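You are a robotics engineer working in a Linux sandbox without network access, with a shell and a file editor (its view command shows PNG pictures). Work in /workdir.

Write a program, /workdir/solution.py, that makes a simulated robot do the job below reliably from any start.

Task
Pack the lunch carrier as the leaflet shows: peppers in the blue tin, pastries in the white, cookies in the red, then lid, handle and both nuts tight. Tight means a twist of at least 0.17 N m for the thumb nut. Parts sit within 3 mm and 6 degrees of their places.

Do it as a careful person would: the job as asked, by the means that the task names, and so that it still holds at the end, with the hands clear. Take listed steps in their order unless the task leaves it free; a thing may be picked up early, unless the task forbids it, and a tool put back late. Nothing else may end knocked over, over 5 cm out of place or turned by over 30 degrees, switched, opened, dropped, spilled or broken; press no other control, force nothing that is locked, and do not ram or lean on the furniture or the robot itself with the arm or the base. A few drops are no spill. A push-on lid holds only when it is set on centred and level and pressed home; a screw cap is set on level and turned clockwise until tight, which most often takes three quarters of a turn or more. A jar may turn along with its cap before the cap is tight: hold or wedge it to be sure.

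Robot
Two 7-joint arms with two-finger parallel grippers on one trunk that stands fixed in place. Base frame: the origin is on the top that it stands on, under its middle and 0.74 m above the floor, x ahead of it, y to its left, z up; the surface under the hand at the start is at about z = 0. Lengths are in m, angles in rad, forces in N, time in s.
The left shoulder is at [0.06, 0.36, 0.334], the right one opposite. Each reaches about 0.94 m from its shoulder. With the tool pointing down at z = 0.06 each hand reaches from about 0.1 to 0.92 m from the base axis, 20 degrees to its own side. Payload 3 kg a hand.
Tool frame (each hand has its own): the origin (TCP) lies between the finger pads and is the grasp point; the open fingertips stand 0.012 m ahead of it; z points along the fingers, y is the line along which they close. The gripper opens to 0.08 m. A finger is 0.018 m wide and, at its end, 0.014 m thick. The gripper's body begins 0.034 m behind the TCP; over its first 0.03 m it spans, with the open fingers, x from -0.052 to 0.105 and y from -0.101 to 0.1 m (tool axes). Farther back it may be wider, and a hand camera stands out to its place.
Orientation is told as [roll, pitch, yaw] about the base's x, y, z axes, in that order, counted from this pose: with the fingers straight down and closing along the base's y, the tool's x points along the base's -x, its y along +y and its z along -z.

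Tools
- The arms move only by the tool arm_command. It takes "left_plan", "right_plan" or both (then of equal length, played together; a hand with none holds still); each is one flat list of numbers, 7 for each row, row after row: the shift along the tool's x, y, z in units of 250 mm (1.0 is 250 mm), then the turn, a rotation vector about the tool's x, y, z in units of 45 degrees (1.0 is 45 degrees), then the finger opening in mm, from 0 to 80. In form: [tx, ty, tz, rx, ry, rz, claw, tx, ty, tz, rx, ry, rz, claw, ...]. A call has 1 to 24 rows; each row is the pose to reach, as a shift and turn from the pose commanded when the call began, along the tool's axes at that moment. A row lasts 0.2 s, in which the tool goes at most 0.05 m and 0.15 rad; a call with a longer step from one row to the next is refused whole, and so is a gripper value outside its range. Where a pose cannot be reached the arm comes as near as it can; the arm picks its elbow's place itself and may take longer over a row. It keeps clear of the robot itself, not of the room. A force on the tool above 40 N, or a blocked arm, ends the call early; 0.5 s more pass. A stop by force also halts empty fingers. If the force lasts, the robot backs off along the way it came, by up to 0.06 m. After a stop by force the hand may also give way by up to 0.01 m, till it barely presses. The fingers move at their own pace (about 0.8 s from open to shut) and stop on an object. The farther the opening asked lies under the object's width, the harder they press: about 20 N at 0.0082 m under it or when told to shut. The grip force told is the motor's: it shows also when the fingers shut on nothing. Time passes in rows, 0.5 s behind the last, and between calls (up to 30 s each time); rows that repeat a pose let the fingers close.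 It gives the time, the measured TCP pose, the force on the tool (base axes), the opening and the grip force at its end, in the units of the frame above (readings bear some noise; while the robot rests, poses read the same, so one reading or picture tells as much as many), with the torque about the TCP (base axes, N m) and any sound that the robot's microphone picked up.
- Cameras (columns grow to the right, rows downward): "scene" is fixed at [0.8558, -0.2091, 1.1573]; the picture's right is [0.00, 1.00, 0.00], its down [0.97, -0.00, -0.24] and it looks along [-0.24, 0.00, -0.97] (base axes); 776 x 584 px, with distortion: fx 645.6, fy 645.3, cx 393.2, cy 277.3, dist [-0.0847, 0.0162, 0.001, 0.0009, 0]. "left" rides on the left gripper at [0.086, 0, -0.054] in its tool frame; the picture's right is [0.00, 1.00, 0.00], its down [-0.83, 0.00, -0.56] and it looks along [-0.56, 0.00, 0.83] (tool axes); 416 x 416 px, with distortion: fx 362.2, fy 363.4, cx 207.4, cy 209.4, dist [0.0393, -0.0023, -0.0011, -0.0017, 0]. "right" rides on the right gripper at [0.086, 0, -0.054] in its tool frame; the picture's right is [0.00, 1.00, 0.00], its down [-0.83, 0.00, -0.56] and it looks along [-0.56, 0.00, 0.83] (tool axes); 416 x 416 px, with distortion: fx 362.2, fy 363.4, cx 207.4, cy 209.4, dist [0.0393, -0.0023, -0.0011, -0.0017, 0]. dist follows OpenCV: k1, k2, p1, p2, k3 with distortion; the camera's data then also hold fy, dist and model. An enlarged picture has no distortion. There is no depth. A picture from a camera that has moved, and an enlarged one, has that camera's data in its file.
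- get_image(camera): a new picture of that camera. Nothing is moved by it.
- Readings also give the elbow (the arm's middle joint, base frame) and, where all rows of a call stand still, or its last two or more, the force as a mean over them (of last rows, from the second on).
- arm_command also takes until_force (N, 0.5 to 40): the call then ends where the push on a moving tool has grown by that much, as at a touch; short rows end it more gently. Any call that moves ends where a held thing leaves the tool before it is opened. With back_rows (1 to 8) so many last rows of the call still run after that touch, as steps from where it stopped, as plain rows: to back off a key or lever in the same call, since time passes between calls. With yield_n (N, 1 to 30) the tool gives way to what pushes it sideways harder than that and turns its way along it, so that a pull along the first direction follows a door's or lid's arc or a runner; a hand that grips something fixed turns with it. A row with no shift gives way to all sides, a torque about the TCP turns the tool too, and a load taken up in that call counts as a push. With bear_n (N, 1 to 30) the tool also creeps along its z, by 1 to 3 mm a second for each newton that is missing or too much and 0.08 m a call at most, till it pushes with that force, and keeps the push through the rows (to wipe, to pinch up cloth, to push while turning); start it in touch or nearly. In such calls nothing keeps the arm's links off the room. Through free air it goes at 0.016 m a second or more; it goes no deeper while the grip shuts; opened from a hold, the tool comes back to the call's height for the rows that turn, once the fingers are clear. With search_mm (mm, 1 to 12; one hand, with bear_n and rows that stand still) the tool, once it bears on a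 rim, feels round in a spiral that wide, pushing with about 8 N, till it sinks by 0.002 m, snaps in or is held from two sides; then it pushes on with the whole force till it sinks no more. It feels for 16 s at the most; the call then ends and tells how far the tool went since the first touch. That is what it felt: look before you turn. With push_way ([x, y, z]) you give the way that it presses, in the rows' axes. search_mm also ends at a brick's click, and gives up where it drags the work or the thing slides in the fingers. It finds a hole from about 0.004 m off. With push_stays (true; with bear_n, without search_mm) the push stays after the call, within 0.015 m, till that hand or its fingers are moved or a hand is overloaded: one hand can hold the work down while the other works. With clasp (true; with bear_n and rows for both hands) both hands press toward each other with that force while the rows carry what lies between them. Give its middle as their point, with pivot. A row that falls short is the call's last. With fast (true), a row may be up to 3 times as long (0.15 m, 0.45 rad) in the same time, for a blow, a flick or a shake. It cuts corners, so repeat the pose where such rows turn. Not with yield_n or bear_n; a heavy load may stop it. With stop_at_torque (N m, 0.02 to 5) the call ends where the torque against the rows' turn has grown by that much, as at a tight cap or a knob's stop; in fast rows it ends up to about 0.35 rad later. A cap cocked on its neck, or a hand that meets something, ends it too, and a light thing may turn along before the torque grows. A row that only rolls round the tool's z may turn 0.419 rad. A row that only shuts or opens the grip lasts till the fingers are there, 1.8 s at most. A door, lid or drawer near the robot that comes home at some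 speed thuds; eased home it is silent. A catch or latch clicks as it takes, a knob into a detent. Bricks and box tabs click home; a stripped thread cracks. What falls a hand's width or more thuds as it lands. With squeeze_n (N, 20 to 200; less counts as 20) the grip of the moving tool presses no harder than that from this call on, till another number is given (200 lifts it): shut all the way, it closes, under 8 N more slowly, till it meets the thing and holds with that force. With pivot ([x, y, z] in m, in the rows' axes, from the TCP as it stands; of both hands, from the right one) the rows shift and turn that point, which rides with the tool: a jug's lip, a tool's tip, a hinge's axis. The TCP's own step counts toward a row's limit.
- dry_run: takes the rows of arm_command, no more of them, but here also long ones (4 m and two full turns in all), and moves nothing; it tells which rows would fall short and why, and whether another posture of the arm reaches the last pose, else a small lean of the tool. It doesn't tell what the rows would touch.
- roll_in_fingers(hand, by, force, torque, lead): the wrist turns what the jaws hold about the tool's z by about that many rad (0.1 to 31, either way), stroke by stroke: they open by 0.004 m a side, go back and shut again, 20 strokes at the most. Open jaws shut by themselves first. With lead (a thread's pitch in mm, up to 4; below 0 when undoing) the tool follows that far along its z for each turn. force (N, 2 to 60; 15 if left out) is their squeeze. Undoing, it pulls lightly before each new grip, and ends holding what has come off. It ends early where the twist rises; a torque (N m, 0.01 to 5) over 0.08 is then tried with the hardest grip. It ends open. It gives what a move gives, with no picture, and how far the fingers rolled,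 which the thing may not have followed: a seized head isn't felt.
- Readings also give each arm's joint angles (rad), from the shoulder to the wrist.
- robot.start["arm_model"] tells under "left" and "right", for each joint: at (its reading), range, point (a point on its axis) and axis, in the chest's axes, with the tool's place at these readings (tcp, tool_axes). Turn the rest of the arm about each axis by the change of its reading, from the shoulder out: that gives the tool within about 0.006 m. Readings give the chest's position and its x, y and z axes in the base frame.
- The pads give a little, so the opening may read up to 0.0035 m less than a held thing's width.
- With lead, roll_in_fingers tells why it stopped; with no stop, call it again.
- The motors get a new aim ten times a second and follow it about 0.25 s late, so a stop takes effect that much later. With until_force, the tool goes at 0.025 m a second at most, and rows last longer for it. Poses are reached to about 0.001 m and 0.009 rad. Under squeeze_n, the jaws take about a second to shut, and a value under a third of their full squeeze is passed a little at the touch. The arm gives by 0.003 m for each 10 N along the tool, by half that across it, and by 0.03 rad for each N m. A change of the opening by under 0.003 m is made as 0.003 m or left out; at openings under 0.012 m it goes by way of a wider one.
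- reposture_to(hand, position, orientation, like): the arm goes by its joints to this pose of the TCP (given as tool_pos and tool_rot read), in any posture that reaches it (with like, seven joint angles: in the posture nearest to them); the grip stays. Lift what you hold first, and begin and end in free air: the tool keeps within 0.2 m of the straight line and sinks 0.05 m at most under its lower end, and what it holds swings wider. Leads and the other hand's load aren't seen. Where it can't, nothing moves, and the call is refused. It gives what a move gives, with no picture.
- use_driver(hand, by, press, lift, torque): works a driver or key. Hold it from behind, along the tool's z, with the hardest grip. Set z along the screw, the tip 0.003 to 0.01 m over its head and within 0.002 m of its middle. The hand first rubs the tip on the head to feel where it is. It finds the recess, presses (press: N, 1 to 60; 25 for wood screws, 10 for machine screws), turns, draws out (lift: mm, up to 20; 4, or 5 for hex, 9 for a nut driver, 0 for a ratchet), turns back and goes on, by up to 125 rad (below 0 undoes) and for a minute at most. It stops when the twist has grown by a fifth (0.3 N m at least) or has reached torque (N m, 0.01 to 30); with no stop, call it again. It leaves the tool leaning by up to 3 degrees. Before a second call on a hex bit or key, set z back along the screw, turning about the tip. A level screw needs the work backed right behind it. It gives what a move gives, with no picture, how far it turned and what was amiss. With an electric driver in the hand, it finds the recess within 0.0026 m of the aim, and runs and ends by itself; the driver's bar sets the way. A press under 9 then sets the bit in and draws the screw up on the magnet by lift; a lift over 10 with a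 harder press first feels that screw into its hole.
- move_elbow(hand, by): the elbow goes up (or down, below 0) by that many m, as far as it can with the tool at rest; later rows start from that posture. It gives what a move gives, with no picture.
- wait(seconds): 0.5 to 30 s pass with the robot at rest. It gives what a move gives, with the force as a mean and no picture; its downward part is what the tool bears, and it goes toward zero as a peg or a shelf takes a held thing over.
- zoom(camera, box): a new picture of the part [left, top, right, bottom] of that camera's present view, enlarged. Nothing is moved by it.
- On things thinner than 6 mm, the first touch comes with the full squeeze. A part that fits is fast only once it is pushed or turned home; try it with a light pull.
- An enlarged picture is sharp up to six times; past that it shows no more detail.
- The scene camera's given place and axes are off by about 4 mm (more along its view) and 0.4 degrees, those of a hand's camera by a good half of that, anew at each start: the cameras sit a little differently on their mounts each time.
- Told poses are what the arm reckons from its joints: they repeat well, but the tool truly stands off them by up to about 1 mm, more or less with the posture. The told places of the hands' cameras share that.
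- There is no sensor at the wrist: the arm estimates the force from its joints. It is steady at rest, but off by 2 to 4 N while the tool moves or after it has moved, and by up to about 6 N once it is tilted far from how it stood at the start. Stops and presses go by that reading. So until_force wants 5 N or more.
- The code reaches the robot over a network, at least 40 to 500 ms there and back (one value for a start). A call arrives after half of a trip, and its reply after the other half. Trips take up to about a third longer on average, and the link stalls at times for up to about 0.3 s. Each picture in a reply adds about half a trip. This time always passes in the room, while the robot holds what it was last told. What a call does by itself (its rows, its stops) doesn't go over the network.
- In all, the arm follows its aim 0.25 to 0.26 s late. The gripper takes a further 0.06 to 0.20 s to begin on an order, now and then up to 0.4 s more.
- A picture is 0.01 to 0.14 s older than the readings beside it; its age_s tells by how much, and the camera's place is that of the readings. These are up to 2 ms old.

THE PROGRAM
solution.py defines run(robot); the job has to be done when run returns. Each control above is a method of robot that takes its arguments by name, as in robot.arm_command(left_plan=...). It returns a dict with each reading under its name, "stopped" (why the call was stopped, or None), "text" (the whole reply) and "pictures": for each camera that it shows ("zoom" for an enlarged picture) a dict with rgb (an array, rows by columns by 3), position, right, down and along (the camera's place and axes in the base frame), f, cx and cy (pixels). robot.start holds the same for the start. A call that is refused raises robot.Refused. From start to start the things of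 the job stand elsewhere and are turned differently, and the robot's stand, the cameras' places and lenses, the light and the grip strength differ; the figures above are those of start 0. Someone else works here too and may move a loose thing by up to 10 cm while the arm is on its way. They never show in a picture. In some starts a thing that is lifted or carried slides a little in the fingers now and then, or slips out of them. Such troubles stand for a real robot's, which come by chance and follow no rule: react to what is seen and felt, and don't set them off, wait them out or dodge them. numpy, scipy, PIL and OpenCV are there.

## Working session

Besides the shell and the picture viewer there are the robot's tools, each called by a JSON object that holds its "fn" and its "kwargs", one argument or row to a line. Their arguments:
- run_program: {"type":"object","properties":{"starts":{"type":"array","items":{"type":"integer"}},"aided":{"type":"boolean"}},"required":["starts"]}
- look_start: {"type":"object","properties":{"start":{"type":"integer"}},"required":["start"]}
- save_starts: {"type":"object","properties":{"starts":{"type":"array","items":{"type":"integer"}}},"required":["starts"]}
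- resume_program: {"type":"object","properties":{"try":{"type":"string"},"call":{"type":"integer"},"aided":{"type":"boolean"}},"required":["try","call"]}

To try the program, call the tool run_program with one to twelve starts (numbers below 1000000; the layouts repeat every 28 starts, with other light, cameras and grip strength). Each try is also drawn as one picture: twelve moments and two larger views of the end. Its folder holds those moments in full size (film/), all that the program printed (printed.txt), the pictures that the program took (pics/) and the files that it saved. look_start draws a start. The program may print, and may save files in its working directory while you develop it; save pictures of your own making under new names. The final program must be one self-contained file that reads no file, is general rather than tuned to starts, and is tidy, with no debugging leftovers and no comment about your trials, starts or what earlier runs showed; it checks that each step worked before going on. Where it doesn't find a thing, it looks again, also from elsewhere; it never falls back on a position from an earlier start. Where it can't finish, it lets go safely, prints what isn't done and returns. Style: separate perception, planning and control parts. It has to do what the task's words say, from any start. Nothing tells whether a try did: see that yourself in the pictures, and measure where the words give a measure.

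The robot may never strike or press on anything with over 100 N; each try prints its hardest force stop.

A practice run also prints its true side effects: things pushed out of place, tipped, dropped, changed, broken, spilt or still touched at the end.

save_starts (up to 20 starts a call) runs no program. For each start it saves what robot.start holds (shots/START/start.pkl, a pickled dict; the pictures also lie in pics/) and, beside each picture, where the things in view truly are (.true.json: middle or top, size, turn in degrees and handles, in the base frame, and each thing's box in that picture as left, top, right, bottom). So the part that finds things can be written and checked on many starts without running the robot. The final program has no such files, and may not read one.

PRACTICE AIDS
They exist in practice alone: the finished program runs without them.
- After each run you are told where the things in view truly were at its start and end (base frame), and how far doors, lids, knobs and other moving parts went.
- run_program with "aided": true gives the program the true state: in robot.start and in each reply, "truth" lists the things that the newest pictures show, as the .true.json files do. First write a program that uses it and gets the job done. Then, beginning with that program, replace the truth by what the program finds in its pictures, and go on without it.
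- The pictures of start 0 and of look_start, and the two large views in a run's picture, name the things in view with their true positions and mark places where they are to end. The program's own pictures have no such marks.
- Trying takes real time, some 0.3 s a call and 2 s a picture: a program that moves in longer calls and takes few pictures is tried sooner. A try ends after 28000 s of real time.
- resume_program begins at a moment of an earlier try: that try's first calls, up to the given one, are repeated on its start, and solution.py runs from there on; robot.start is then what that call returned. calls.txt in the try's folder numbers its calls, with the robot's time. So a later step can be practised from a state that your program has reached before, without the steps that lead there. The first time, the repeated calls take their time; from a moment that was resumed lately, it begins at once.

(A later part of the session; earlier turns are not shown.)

View /workdir/runs/014_start10/fit001_calibrate.jpg

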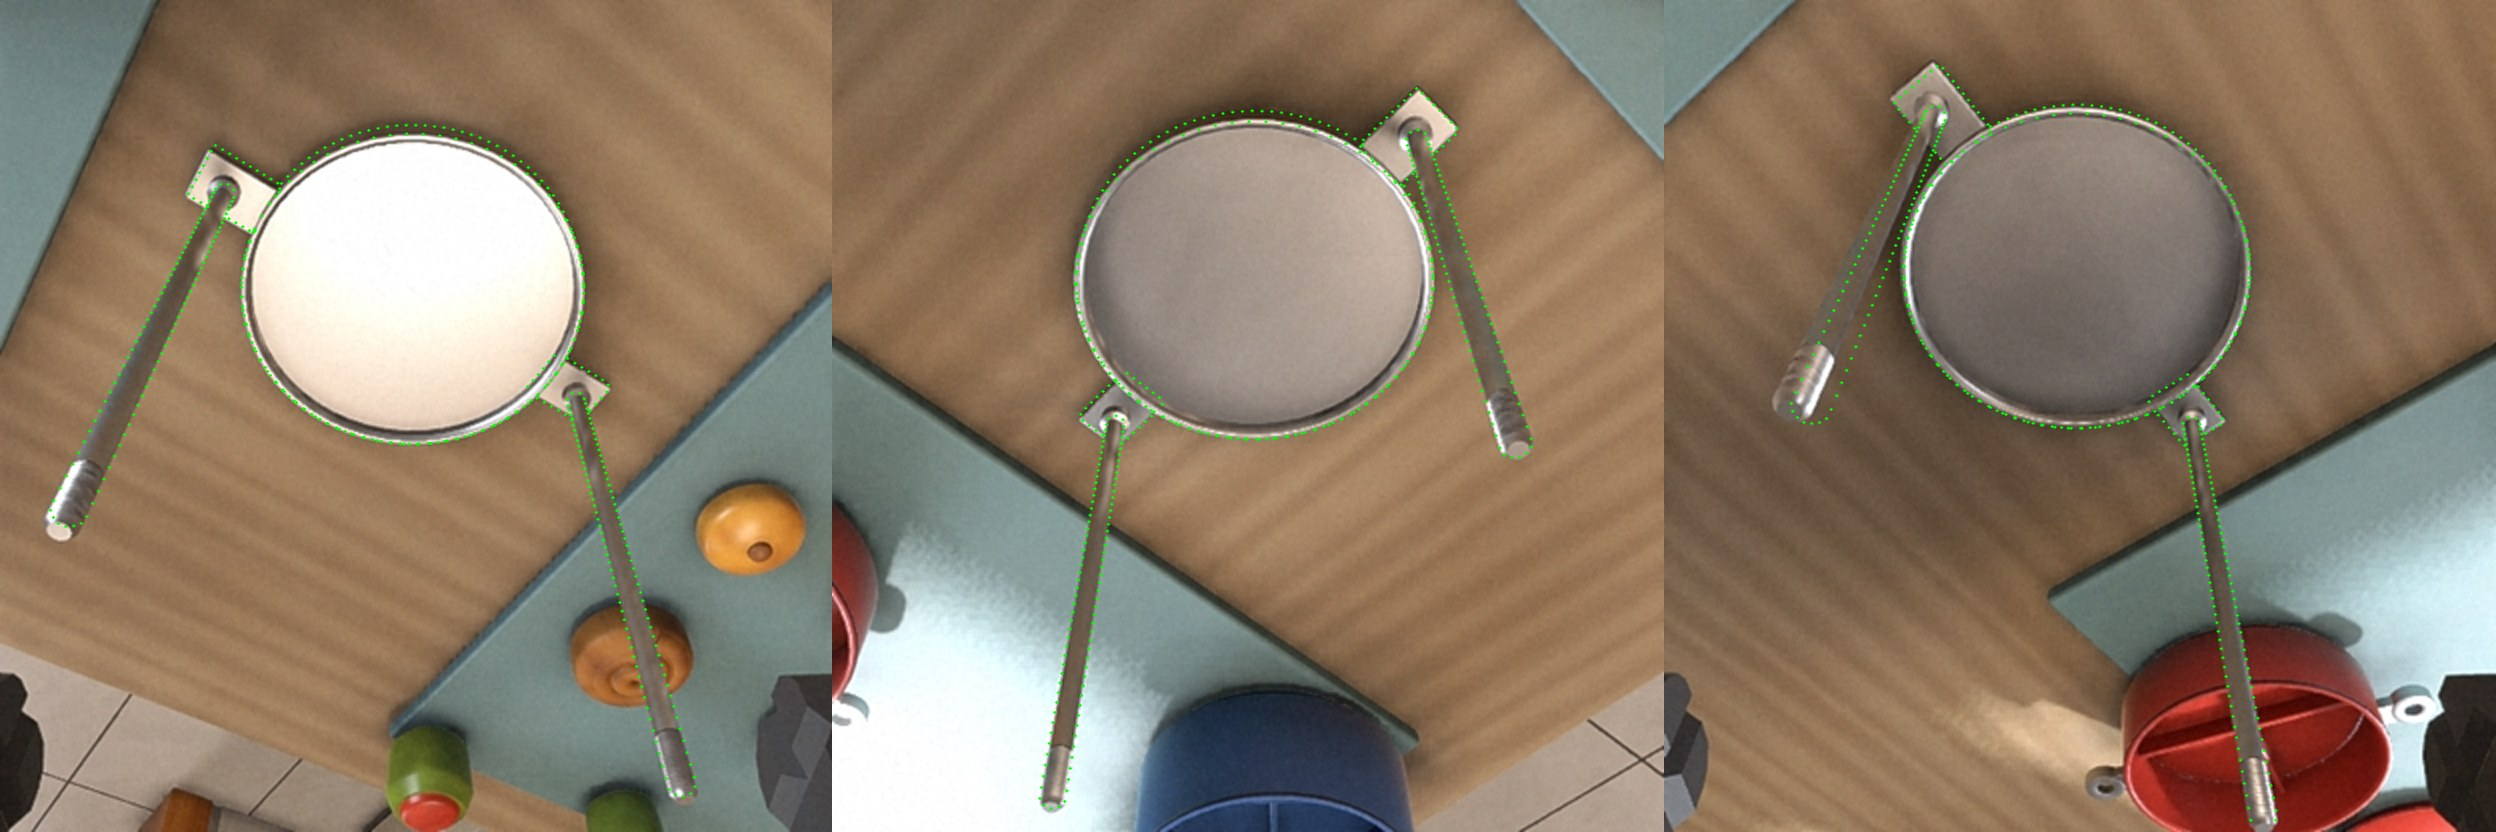

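View /workdir/runs/014_start10/fit034_gauge.jpg

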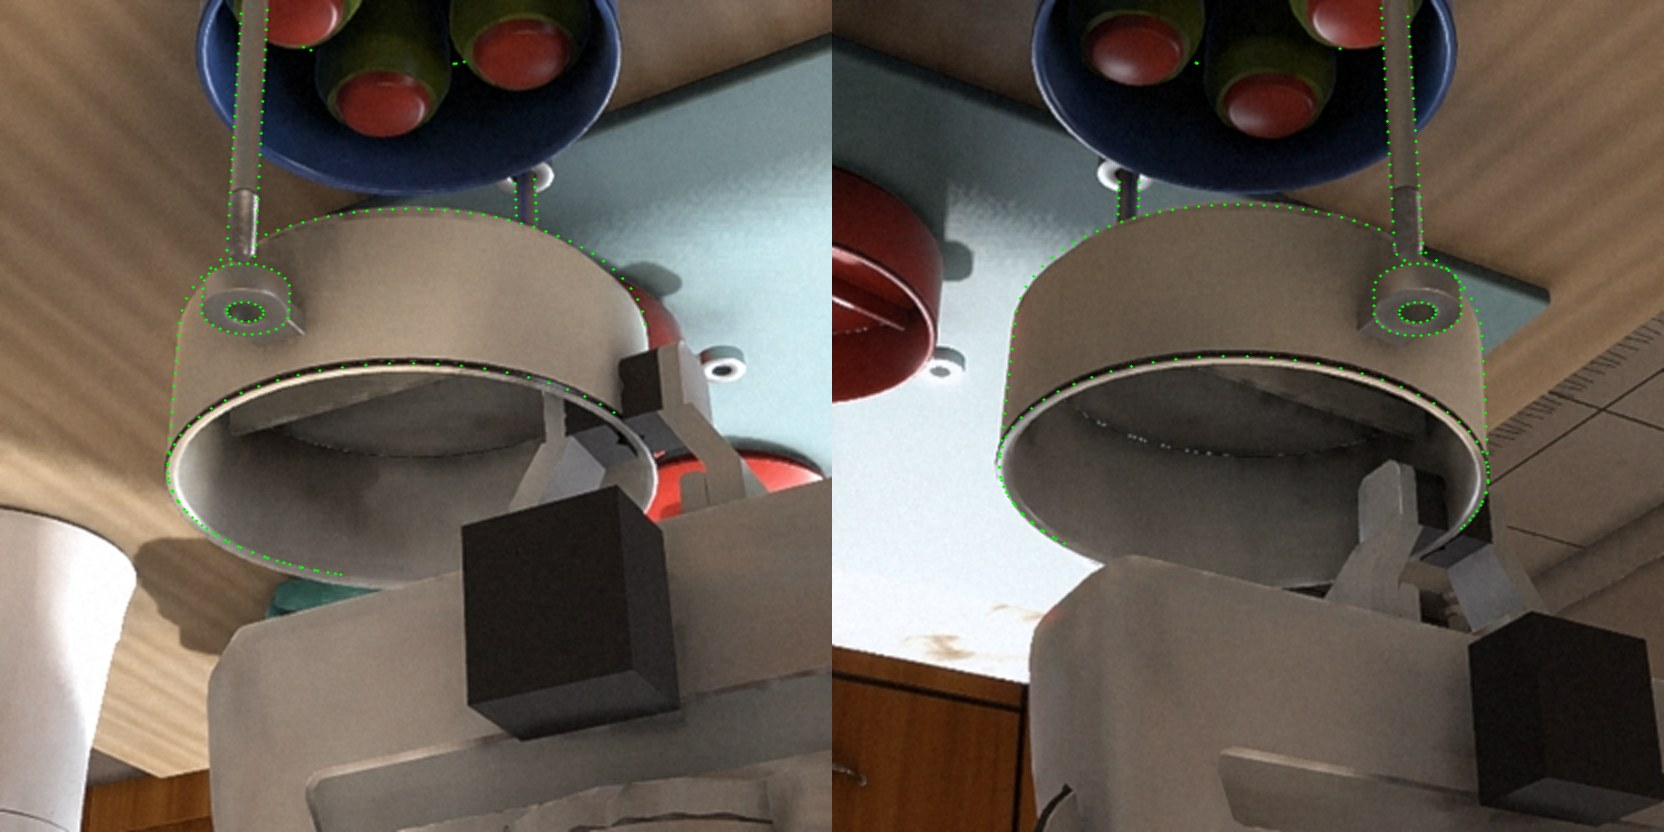

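```bash
cd /workdir && ls && wc -l src/* dev/*
```

```text
dev
pics
runs
shots
solution.py
src
start0
v
   345 src/a_geometry.py
   196 src/b_fit.py
   265 src/c_find.py
   282 src/d_plan.py
   352 src/e_control.py
   131 src/f_job.py
    73 dev/base.py
    10 dev/build.py
    18 dev/e1.py
    22 dev/e2.py
    20 dev/e3.py
    36 dev/e4.py
    14 dev/e5.py
    30 dev/lib.py
    59 dev/mock.py
    12 dev/mont.py
     9 dev/t1.py
    29 dev/t2.py
   105 dev/t3.py
    22 dev/t4.py
    14 dev/t5.py
    25 dev/t6.py
     9 dev/t6b.py
    24 dev/t7.py
    23 dev/t8.py
    20 dev/t9.py
   112 dev/wrap.py
   126 dev/x1.py
    94 dev/x2.py
    67 dev/x3.py
    56 dev/x4.py
    12 dev/x5.py
  2612 total
```

```bash
cd /workdir && cat src/a_geometry.py src/b_fit.py
```

```text
"""Pack the lunch carrier in the order that its leaflet shows.

The file has five parts: geometry (poses and the shapes of the parts and of the hand), perception
(pictures to poses), planning (poses to grips), control (grips to arm commands) and the job itself.
Lengths are in metres and angles in radians; the tables of shapes are written in millimetres.
"""
import itertools
from dataclasses import dataclass
from functools import cached_property

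import cv2
import numpy as np
from scipy.linalg import block_diag
from scipy.spatial import ConvexHull
from scipy.spatial.transform import Rotation

# ======================================================================================================
# Geometry
# ======================================================================================================

MM = 0.001
DEG = np.pi / 180
X, Y, Z = np.eye(3)
DOWN = np.diag([-1.0, 1.0, -1.0])  # the tool's axes with the fingers straight down


def turn(axis, angle=1.0):
    return Rotation.from_rotvec(np.asarray(axis, float) * angle).as_matrix()


def turn_vector(rotation):
    return Rotation.from_matrix(rotation).as_rotvec()


def unit(vector):
    return vector / np.maximum(np.linalg.norm(vector, axis=-1, keepdims=True), 1e-12)


def wrap(angle, period=2 * np.pi):
    return (angle + period / 2) % period - period / 2


def angle_between(a, b):
    return float(np.arccos(np.clip(unit(a) @ unit(b), -1, 1)))


def shortest_turn(a, b):
    """The rotation that takes direction a to direction b."""
    axis = np.cross(a, b)
    return turn(unit(axis) if np.linalg.norm(axis) > 1e-9 else X, angle_between(a, b))


class Pose:
    """A rigid placement: position p and rotation R."""

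    def __init__(self, p=(0.0, 0.0, 0.0), R=None):
        self.p = np.array(p, float)
        self.R = np.eye(3) if R is None else np.array(R, float)

    def __matmul__(self, other):
        return Pose(self.p + self.R @ other.p, self.R @ other.R)

    def __call__(self, points):
        return np.asarray(points) @ self.R.T + self.p

    def inverse(self):
        return Pose(-self.R.T @ self.p, self.R.T)

    def shifted(self, shift):
        return Pose(self.p + shift, self.R)

    def raised(self, height):
        return self.shifted(Z * height)

    def turned(self, rotation):
        return Pose(self.p, rotation @ self.R)

    def spun(self, angle):
        """Turned about its own z."""
        return Pose(self.p, self.R @ turn(Z, angle))

    def toward(self, other, share):
        swing = turn_vector(self.R.T @ other.R)
        return Pose(self.p + share * (other.p - self.p), self.R @ turn(swing, share))

    def gap(self, other):
        """Distance and angle to another pose."""
        return np.linalg.norm(other.p - self.p), np.linalg.norm(turn_vector(self.R.T @ other.R))

    @property
    def yaw(self):
        return float(np.arctan2(self.R[1, 0] - self.R[0, 1], self.R[0, 0] + self.R[1, 1]))

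    @property
    def tilt(self):
        return angle_between(self.R[:, 2], Z)


def circle(radius, z, x=0.0, count=48):
    a = np.linspace(0, 2 * np.pi, count, endpoint=False)
    return np.c_[x + radius * np.cos(a), radius * np.sin(a), np.full(count, float(z))] * MM


class Solid:
    """A convex piece. With a floor it is a cup, open at its top: what lies inside is seen through the opening."""

    def __init__(self, points, coarse=None, floor=None, drawn=True, paint=None):
        self.points = np.asarray(points)
        planes = ConvexHull(self.points if coarse is None else coarse).equations
        self.planes = np.unique(planes.round(5), axis=0)
        self.middle = (self.points.min(0) + self.points.max(0)) / 2
        self.radius = np.linalg.norm(self.points - self.middle, axis=1).max()
        self.floor, self.drawn, self.paint = floor, drawn, paint

    def distance(self, points):
        """A lower bound of each point's distance from the piece; negative inside."""
        return (points @ self.planes[:, :3].T + self.planes[:, 3]).max(1)

    @cached_property
    def skin(self):
        """Points all over the surface; of a cup, round the inside of its rim too and not over its opening."""
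        spacing = 4 * MM if self.radius < 0.15 else 12 * MM
        spans = [np.linspace(a, b, int((b - a) / spacing) + 2) for a, b in zip(self.points.min(0), self.points.max(0))]
        grid = np.stack(np.meshgrid(*spans), -1).reshape(-1, 3)
        heights = grid @ self.planes[:, :3].T + self.planes[:, 3]
        depth = heights.max(1, keepdims=True)
        points = (grid - depth * self.planes[heights.argmax(1), :3])[np.abs(depth[:, 0]) < spacing / 2]
        points = np.vstack([points, self.points[::1 + len(self.points) // 100]])
        if self.floor is not None:
            rim = circle(TIN_INSIDE, self.points[:, 2].max() / MM, count=120)
            points = np.vstack([points[np.hypot(points[:, 0], points[:, 1]) > TIN_INSIDE * MM], rim])
        return points

    def hides(self, points, eye, margin):
        """Which points are hidden from the eye by the piece, grown by the margin."""
        rays = unit(eye - points)
        near = np.linalg.norm(np.cross(self.middle - points, rays), axis=1) < self.radius + abs(margin)
        hidden = np.zeros(len(points), bool)
        if near.any():
            height = points[near] @ self.planes[:, :3].T + self.planes[:, 3] - margin
            rate = rays[near] @ self.planes[:, :3].T
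            reach = -height / np.where(np.abs(rate) < 1e-9, 1e-9, rate)
            enter = np.where(rate < -1e-9, reach, 0.0).max(1)
            exits = np.where(rate >= -1e-9, reach, np.inf)
            leave = np.minimum(exits.min(1), np.linalg.norm(eye - points[near], axis=1))
            through = enter < leave
            if self.floor is not None:
                by_the_top = self.planes[exits.argmin(1), 2] > 0.99
                rim = points[near] + rays[near] * leave[:, None]
                in_opening = np.hypot(rim[:, 0], rim[:, 1]) < TIN_INSIDE * MM
                through &= ~(by_the_top & in_opening & (np.hypot(points[near, 0], points[near, 1]) < TIN_OUTSIDE * MM))
            hidden[near] = through
        return hidden


def lathe(profile, x=0.0, **options):
    """A convex solid of revolution from (radius, z) pairs."""
    facets = 32 if max(r for r, _ in profile) > 40 else 16
    return Solid(np.vstack([circle(r, z, x, 64) for r, z in profile]),
                 np.vstack([circle(r, z, x, facets) for r, z in profile]), **options)


def corners(xs, ys, zs):
    return np.array(list(itertools.product(xs, ys, zs)), float) * MM


def ring(radius, z, x=0.0):
    """A round edge as points and their tangents."""
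    points = circle(radius, z, x, int(np.clip(radius * 2.5, 16, 72)))
    return points, unit(np.roll(points, -1, 0) - np.roll(points, 1, 0))


def line(start, end, count):
    start, end = np.array(start) * MM, np.array(end) * MM
    shares = (np.arange(count)[:, None] + 0.5) / count
    return start + shares * (end - start), np.tile(unit(end - start), (count, 1))


@dataclass
class Shape:
    """What a part looks like: convex pieces, whose outlines show, and sharp edges."""
    solids: list
    edges: list
    centre: np.ndarray
    radius: float
    round: bool = True
    foot: float = 0.0  # the radius, in millimetres, of a base that is not drawn

    @cached_property
    def skin(self):
        return np.vstack([solid.skin for solid in self.solids])


ROD_X, ROD_TOP = 70.0, 165.0
TIN_OUTSIDE, TIN_INSIDE, TIN_FOOT, TIN_FLOOR, DIVIDER_TOP = 57.0, 54.6, 5.0, 3.0, 14.8
TIN_HEIGHT = {'blue tin': 56.0, 'white tin': 44.0, 'red tin': 36.0}
LUG_TOP, LUG_BOTTOM = 10.0, 16.0  # below the tin's rim
MAT_TOP = 8.0
SIDES = (-1, 1)


def tin_shape(height, crossed, paint):
    solids = [lathe([(TIN_OUTSIDE, TIN_FOOT), (TIN_OUTSIDE, height - 0.2)], floor=TIN_FLOOR, paint=paint),
              Solid(corners((-1.4, 1.4), (-53, 53), (TIN_FLOOR, DIVIDER_TOP)), drawn=False)]
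    if crossed:
        solids.append(Solid(corners((-53, 53), (-1.4, 1.4), (TIN_FLOOR, DIVIDER_TOP)), drawn=False))
    edges = [ring(TIN_OUTSIDE, height - 0.2)]
    for side in SIDES:
        solids.append(lathe([(9, height - LUG_BOTTOM), (9, height - LUG_TOP)], side * ROD_X))
        edges.append(ring(3.8, height - LUG_TOP, side * ROD_X))
    return Shape(solids, edges, np.array([0, 0, height - 10]) * MM, 80 * MM, round=False, foot=53)


def frame_shape():
    solids = [lathe([(57, 0), (57, 9.3)], floor=4.5, paint='pale')]
    for side in SIDES:
        solids.append(Solid(corners((side * 56, side * 79.5), (-8.75, 8.75), (0, 4))))
        solids.append(lathe([(3, 8), (3, ROD_TOP - 1.5), (2, ROD_TOP)], side * ROD_X))
    return Shape(solids, [ring(57, 9.3)], np.array([0, 0, 75]) * MM, 115 * MM, round=False)


def lid_shape():
    solids = [lathe([(57, 5), (57, 7), (40, 11), (12, 13)], paint='red'),
              lathe([(12.7, 17), (12.7, 25.5), (12.3, 26)], paint='steel')]
    return Shape(solids, [ring(12.5, 26)], np.array([0, 0, 12]) * MM, 58 * MM, foot=53)


def handle_shape():
    grip = np.vstack([circle(r, x, count=16) for r, x in ((6, -25.7), (7.75, -13), (7.75, 13), (6, 25.7))])
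    solids = [Solid(corners((-63.5, 63.5), (-10, 10), (0, 3.8)), paint='steel'),
              Solid(grip @ turn(Y, np.pi / 2).T + Z * 36.2 * MM, paint='wood')]
    edges = []
    for side in SIDES:
        solids.append(lathe([(9, 0), (9, 3.8)], side * ROD_X))
        solids.append(lathe([(2, 4), (2, 32)], side * 34))
        edges.append(ring(3.7, 3.8, side * ROD_X))
    return Shape(solids, edges, np.array([0, 0, 14]) * MM, 80 * MM, round=False)


def round_shape(profiles, paints, edges=()):
    solids = [lathe(profile, paint=paint) for profile, paint in zip(profiles, paints)]
    top = max(z for profile in profiles for _, z in profile)
    radius = max(np.hypot(r, z - top / 2) for profile in profiles for r, z in profile)
    return Shape(solids, [ring(r, z) for r, z in edges], Z * top / 2 * MM, radius * MM)


def mat_shape(depth, width):
    solid = Solid(corners((-depth / 2, depth / 2), (-width / 2, width / 2), (0, MAT_TOP)), paint='pale')
    return Shape([solid], [], solid.middle, solid.radius, round=False)


def leaflet_shape():
    """A tent card, with the origin at the middle of its front foot."""
    tent = Solid(np.vstack([corners((0, -226), (-215, 215), (0,)), corners((-113,), (-215, 215), (300,))]),
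                 drawn=False, paint='paper')
    edges = [line((0, -215, 0), (0, 215, 0), 60)] + [line((0, 215 * side, 0), (-57, 215 * side, 150), 20) for side in SIDES]
    return Shape([tent], edges, np.array([-25, 0, 20]) * MM, tent.radius, round=False)


SHAPES = {
    'frame': frame_shape(),
    'lid': lid_shape(),
    'handle': handle_shape(),
    'blue tin': tin_shape(TIN_HEIGHT['blue tin'], True, 'blue'),
    'white tin': tin_shape(TIN_HEIGHT['white tin'], False, 'pale'),
    'red tin': tin_shape(TIN_HEIGHT['red tin'], True, 'red'),
    'pepper': round_shape([[(11, 0), (18.2, 6), (19.6, 27), (15.75, 37)], [(13.6, 37), (12, 40), (4, 41.4)]],
                          ['green', 'red']),
    'pastry': round_shape([[(21, 0), (25, 4.25), (25, 15.5), (22.5, 19), (15, 21.2)]], ['baked']),
    'cookie': round_shape([[(16, 0), (20, 4), (20, 10.5), (16, 16), (6, 19.5)], [(4.5, 19), (4, 21), (1, 22)]],
                          ['baked', None]),
    'nut': round_shape([[(12.3, 0), (12.3, 12)]], ['brass'], [(12.2, 12), (3.2, 12)]),
    'food mat': mat_shape(300, 330),
    'tin mat': mat_shape(300, 370),
    'leaflet': leaflet_shape(),
}
FIXTURES = ('food mat', 'tin mat', 'leaflet')
FALLEN_TILT = {'pepper': 86 * DEG, 'handle': 94 * DEG}  # how the parts that can fall over come to lie
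PARTS = {'blue tin': 1, 'pepper': 4, 'white tin': 1, 'pastry': 2, 'red tin': 1, 'cookie': 4, 'lid': 1, 'handle': 1, 'nut': 2}


@dataclass(eq=False)
class Body:
    """A part at a pose."""
    kind: str
    pose: Pose
    quality: float = 0.0
    shape: Shape = None

    def __post_init__(self):
        self.shape = self.shape or SHAPES[self.kind]

    @property
    def centre(self):
        return self.pose(self.shape.centre)

    @property
    def skin(self):
        return self.pose(self.shape.skin)

    @property
    def fallen(self):
        return self.pose.tilt > 50 * DEG

    def distance(self, points):
        local = self.pose.inverse()(np.atleast_2d(points))
        return np.min([solid.distance(local) for solid in self.shape.solids], axis=0)

    def at(self, pose):
        return Body(self.kind, pose, self.quality, self.shape)


# The hand in its tool frame: z along the fingers, y along their travel.
FINGER_TIP = 12 * MM
CAMERA_AT = np.array([86, 0, -54]) * MM
CAMERA_TILT = np.arctan2(0.563, 0.8264)
CAMERA = Pose(CAMERA_AT, turn(Y, -CAMERA_TILT) @ turn(Z, np.pi / 2))  # columns: right, down, along
FINGER = [Solid(corners((-9, 9), (0, 14.5), (12, -6))),
          Solid(np.vstack([corners((-9.5, 9.5), (4, 15.5), (-5,)), corners((-10.5, 10.5), (8, 22), (-16,)),
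                           corners((-10.5, 10.5), (10, 27.5), (-26, -34))]))]
CAMERA_HOUSING = Solid(CAMERA(corners((-14, 14), (-14, 14), (-27, -1))))
HAND = [
    Solid(np.vstack([corners((-19, 19), (-102, 102), (-34,)), corners((-21, 21), (-102, 102), (-106,)),
                     corners((-32, 32), (-18, 18), (-92, -106))])),
    Solid(corners((-53, -28), (-17, 17), (-41, -78))),
    Solid(np.vstack([corners((28,), (-6, 6), (-85, -98)), corners((90,), (-6, 6), (-60, -73))])),
    lathe([(45, -106), (45, -165), (52, -190), (52, -290)]),
    Solid(corners((-26, 26), (-102, 102), (-106, -148))),
    CAMERA_HOUSING,
]
WRIST_BACK, WRIST_OFFSET = 207 * MM, 88 * MM  # the forearm's end: behind the TCP, and off the tool's axis
WRIST_BALL = np.vstack([circle(60 * np.sin(a), -60 * np.cos(a), count=24) for a in np.linspace(0.1, np.pi / 2, 6)])


def hand_pieces(tool, opening):
    """The hand's convex pieces, each with its pose."""
    places = [tool @ Pose(side * opening / 2 * Y, np.diag([side, side, 1.0])) for side in SIDES]
    return list(itertools.product(FINGER, places)) + [(piece, tool) for piece in HAND]


def hand_skin(opening):
    """Points all over the hand, in its tool frame."""
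    return np.vstack([pose(piece.skin) for piece, pose in hand_pieces(Pose(), opening)])


# ======================================================================================================
# Perception: pictures, and the fitting of known shapes to their edges
# ======================================================================================================

class View:
    """One picture with its camera. `blinds` are placed solids that may hide what is looked for."""

    def __init__(self, picture, mount=None, blinds=()):
        self.rgb = np.asarray(picture['rgb'])
        axes = np.c_[picture['right'], picture['down'], picture['along']]
        self.told = Pose(picture['position'], Rotation.from_matrix(axes).as_matrix())
        self.mount = mount or Pose()
        self.focal = np.array([picture['f'], picture.get('fy', picture['f'])], float)
        self.middle = np.array([picture['cx'], picture['cy']], float)
        self.lens = np.array(picture.get('dist', np.zeros(5)), float)
        self.size = np.array(self.rgb.shape[1::-1])
        self.blinds = list(blinds)
        self.slip = np.zeros(2)
        red, green, blue = cv2.split(cv2.GaussianBlur(self.rgb.astype(np.float32), (0, 0), 0.8))
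        self.tones = cv2.merge([(red + green + blue) / 3, 1.6 * (red - green), 1.6 * ((red + green) / 2 - blue)])

    @property
    def camera(self):
        return self.told @ self.mount

    def project(self, points):
        local = self.camera.inverse()(np.atleast_2d(points))
        x, y = np.clip(local[:, :2] / np.maximum(local[:, 2:], 1e-3), -2, 2).T
        k1, k2, p1, p2, _ = self.lens
        r2 = x * x + y * y
        grow = 1 + k1 * r2 + k2 * r2 * r2
        bent = np.c_[x * grow + 2 * p1 * x * y + p2 * (r2 + 2 * x * x),
                     y * grow + p1 * (r2 + 2 * y * y) + 2 * p2 * x * y]
        return bent * self.focal + self.middle + self.slip

    def rays(self, pixels):
        matrix = np.array([[self.focal[0], 0, self.middle[0]], [0, self.focal[1], self.middle[1]], [0, 0, 1]])
        flat = cv2.undistortPoints(np.array(pixels, float).reshape(-1, 1, 2), matrix, self.lens)[:, 0]
        return unit(np.c_[flat, np.ones(len(flat))] @ self.camera.R.T)

    def on_plane(self, pixels, z):
        rays, eye = self.rays(pixels), self.camera.p
        return eye + rays * (z - eye[2]) / np.minimum(rays[:, 2:], -1e-3)

    def scale(self, point):
        """Pixels per metre at a point."""
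        return self.focal[0] / max((point - self.camera.p) @ self.camera.R[:, 2], 0.02)

    @cached_property
    def free_area(self):
        """A mask of the picture without its border and its blinds."""
        mask = np.pad(np.ones(self.size[::-1] - 6, np.uint8), 3)
        for solid, pose, _ in self.blinds:
            if self.camera.inverse()(pose(solid.points))[:, 2].min() > 0.01:
                hull = cv2.convexHull(self.project(pose(solid.points)).astype(np.int32))
                cv2.fillConvexPoly(mask, hull, 0)
        return cv2.erode(mask, np.ones((9, 9)))

    def inside(self, pixels, border=3):
        return ((pixels > border) & (pixels < self.size - 1 - border)).all(1)

    def sees(self, points, blinds=()):
        """Which points lie in the picture and are not hidden."""
        points = np.atleast_2d(points)
        seen, eye = self.inside(self.project(points)), self.camera.p
        for solid, pose, margin in itertools.chain(self.blinds, blinds):
            back = pose.inverse()
            seen &= ~solid.hides(back(points), back(eye), margin)
        return seen


def sample(image, pixels):
    pixels = np.asarray(pixels, np.float32)
    return cv2.remap(image, pixels[..., 0], pixels[..., 1], cv2.INTER_LINEAR, borderMode=cv2.BORDER_REPLICATE)


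def blinds_of(bodies, margin=0.7 * MM):
    return [(solid, body.pose, margin) for body in bodies for solid in body.shape.solids]


def outline(view, points):
    """Evenly spaced points on the outline of a convex piece, with the outline's direction."""
    pixels = view.project(points)
    order = cv2.convexHull(pixels.astype(np.float32), returnPoints=False)[:, 0]
    order = np.append(order, order[0])
    run = np.r_[0, np.cumsum(np.linalg.norm(np.diff(pixels[order], axis=0), axis=1))]
    count = int(np.clip(run[-1] / 4, 12, 110))
    stations = (np.arange(count) + 0.5) * run[-1] / count
    leg = np.clip(np.searchsorted(run, stations) - 1, 0, len(order) - 2)
    share = ((stations - run[leg]) / np.maximum(run[leg + 1] - run[leg], 1e-9))[:, None]
    start, end = points[order[leg]], points[order[leg + 1]]
    return start + share * (end - start), unit(end - start)


def contours(view, body, blinds=()):
    """The visible contour points of a body and their normals in the picture."""
    solids = body.shape.solids
    curves = [outline(view, body.pose(solid.points)) for solid in solids if solid.drawn]
    curves += [(body.pose(points), tangents @ body.pose.R.T) for points, tangents in body.shape.edges]
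    points, tangents = (np.vstack(part) for part in zip(*curves))
    lifted = points + unit(view.camera.p - points) * 2.5 * MM
    seen = view.sees(lifted, [(solid, body.pose, -0.35 * MM) for solid in solids] + list(blinds))
    points, tangents = points[seen], tangents[seen]
    run = unit(view.project(points + tangents * 1e-4) - view.project(points))
    return points, np.c_[run[:, 1], -run[:, 0]]


def edge_peaks(view, pixels, normals, reach):
    """Along each normal, the offsets and strengths (0 to 1) of the clearest edges within reach."""
    step = max(1.0, reach / 16)
    offsets = np.arange(-reach - 2 * step, reach + 2.01 * step, step)
    along = np.c_[-normals[:, 1], normals[:, 0]][:, None]
    spots = pixels[:, None] + offsets[None, :, None] * normals[:, None]
    profile = sum(sample(view.tones, spots + side * 1.5 * along) for side in (-1, 0, 1)) / 3
    slope = np.linalg.norm(profile[:, 2:] - profile[:, :-2], axis=2) / (profile[:, 1:-1, 0] + 50)
    before, here, after = slope[:, :-2], slope[:, 1:-1], slope[:, 2:]
    strength = np.where((here >= before) & (here > after), here ** 2 / (here ** 2 + 0.11 ** 2), 0)
    fine = 0.5 * (before - after) / np.minimum(before - 2 * here + after, -1e-9)
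    best = np.argsort(-strength * np.exp(-0.5 * (offsets[2:-2] / reach) ** 2), axis=1)[:, :4]
    rows = np.arange(len(pixels))[:, None]
    return offsets[2:-2][best] + step * np.clip(fine[rows, best], -1, 1), strength[rows, best]


def belief(shifts, turns, axes=np.eye(3)):
    """How firmly a pose is known, from its spreads in millimetres and degrees along and about some axes."""
    spreads = np.broadcast_to(shifts, 3) * MM, np.broadcast_to(turns, 3) * DEG
    return block_diag(*(axes @ np.diag(spread ** -2.0) @ axes.T for spread in spreads))


LOOSE = belief(5, 10)
RESTING = belief((20, 20, 0.2), (0.1, 0.1, 20))
MOUNTED, FIXED = belief(2, 0.3), belief(1e-4, 1e-5)
VIEW_SLIP = 0.6 * MM  # how far a picture may lie off its told place
PRESENT, SURE = 0.38, 0.6  # qualities of a fit
EDGE_NOISE = 2.0  # pixels; neighbouring samples share their errors, so this is set high


def fit(bodies, views, beliefs, reach=4 * MM, scenery=(), calibrate=False):
    """Move the bodies until their contours lie on the pictures' edges.

    `beliefs` tells for each body how firmly its present pose is known. With `calibrate`, the mount of the camera
    that took the views is fitted too. Each body's quality is set to the share of its contour that found an edge.
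    """
    starts = [Pose(body.centre, body.pose.R) for body in bodies]
    first_view, first_mount = 6 * len(bodies), 6 * len(bodies) + 2 * len(views)
    slips = np.repeat([VIEW_SLIP * view.scale(bodies[0].centre) * (1 if len(views) > 1 else 0.01) for view in views], 2)
    prior = block_diag(*beliefs, np.diag(slips ** -2.0), MOUNTED if calibrate else FIXED)
    for view in views:
        view.slip = np.zeros(2)
    for narrowing in (1.0, 0.5, 0.25, 0.1):
        marks = []
        for (b, body), (v, view) in itertools.product(enumerate(bodies), enumerate(views)):
            others = blinds_of([other for other in (*bodies, *scenery) if other is not body])
            points, normals = contours(view, body, others)
            if len(points) > 5:
                span = max(3.0, reach * narrowing * view.scale(body.centre))
                pixels = view.project(points)
                offsets, strengths = edge_peaks(view, pixels, normals, span)
                targets = (pixels * normals).sum(1)[:, None] + offsets
                marks.append((b, v, body.pose.inverse()(points), normals, targets, strengths, span))
        for tightening in (0.6, 0.45, 0.33):
            state = np.concatenate(
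                [np.r_[body.centre - start.p, turn_vector(body.pose.R @ start.R.T)] for body, start in zip(bodies, starts)]
                + [view.slip for view in views] + [views[0].mount.p, turn_vector(views[0].mount.R)])
            state[first_mount:] *= calibrate
            normal_matrix, pull = prior.copy(), -prior @ state
            support = np.zeros((len(bodies), 2))
            for b, v, local, normals, targets, strengths, span in marks:
                body, view = bodies[b], views[v]
                points, camera = body.pose(local), view.camera
                misses = targets - (view.project(points) * normals).sum(1)[:, None]
                likely = strengths * np.exp(-0.5 * (misses / (span * tightening)) ** 2)
                miss = (likely * misses).sum(1) / (likely.sum(1) + 1e-9)
                weight = likely.sum(1) / (likely.sum(1) + 0.25) / max(EDGE_NOISE, span * tightening) ** 2
                seen = camera.inverse()(points)
                slope = np.c_[normals, -(normals * seen[:, :2]).sum(1) / seen[:, 2]] * view.focal[0] / seen[:, 2:]
                world = slope @ camera.R.T
                jacobian = np.c_[world, np.cross(points - body.centre, world), normals, -slope, -np.cross(seen, slope)]
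                if body.shape.round:
                    jacobian[:, 3:6] -= np.outer(jacobian[:, 3:6] @ body.pose.R[:, 2], body.pose.R[:, 2])
                slots = np.r_[6 * b:6 * b + 6, first_view + 2 * v:first_view + 2 * v + 2, first_mount:first_mount + 6]
                normal_matrix[np.ix_(slots, slots)] += jacobian.T @ (jacobian * weight[:, None])
                pull[slots] += jacobian.T @ (weight * miss)
                tolerance = max(1.2, 0.4 * MM * view.scale(body.centre))
                support[b] += (strengths * np.exp(-0.5 * (misses / tolerance) ** 2)).max(1).sum(), len(points)
            change = np.linalg.solve(normal_matrix, pull)
            for b, body in enumerate(bodies):
                rotation = turn(change[6 * b + 3:6 * b + 6]) @ body.pose.R
                body.pose = Pose(body.centre + change[6 * b:6 * b + 3] - rotation @ body.shape.centre, rotation)
                body.quality = support[b, 0] / max(support[b, 1], 25)
            for v, view in enumerate(views):
                view.slip = view.slip + change[first_view + 2 * v:first_view + 2 * v + 2]
                if calibrate:
                    view.mount = view.mount @ Pose(change[first_mount:first_mount + 3], turn(change[first_mount + 3:]))
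```

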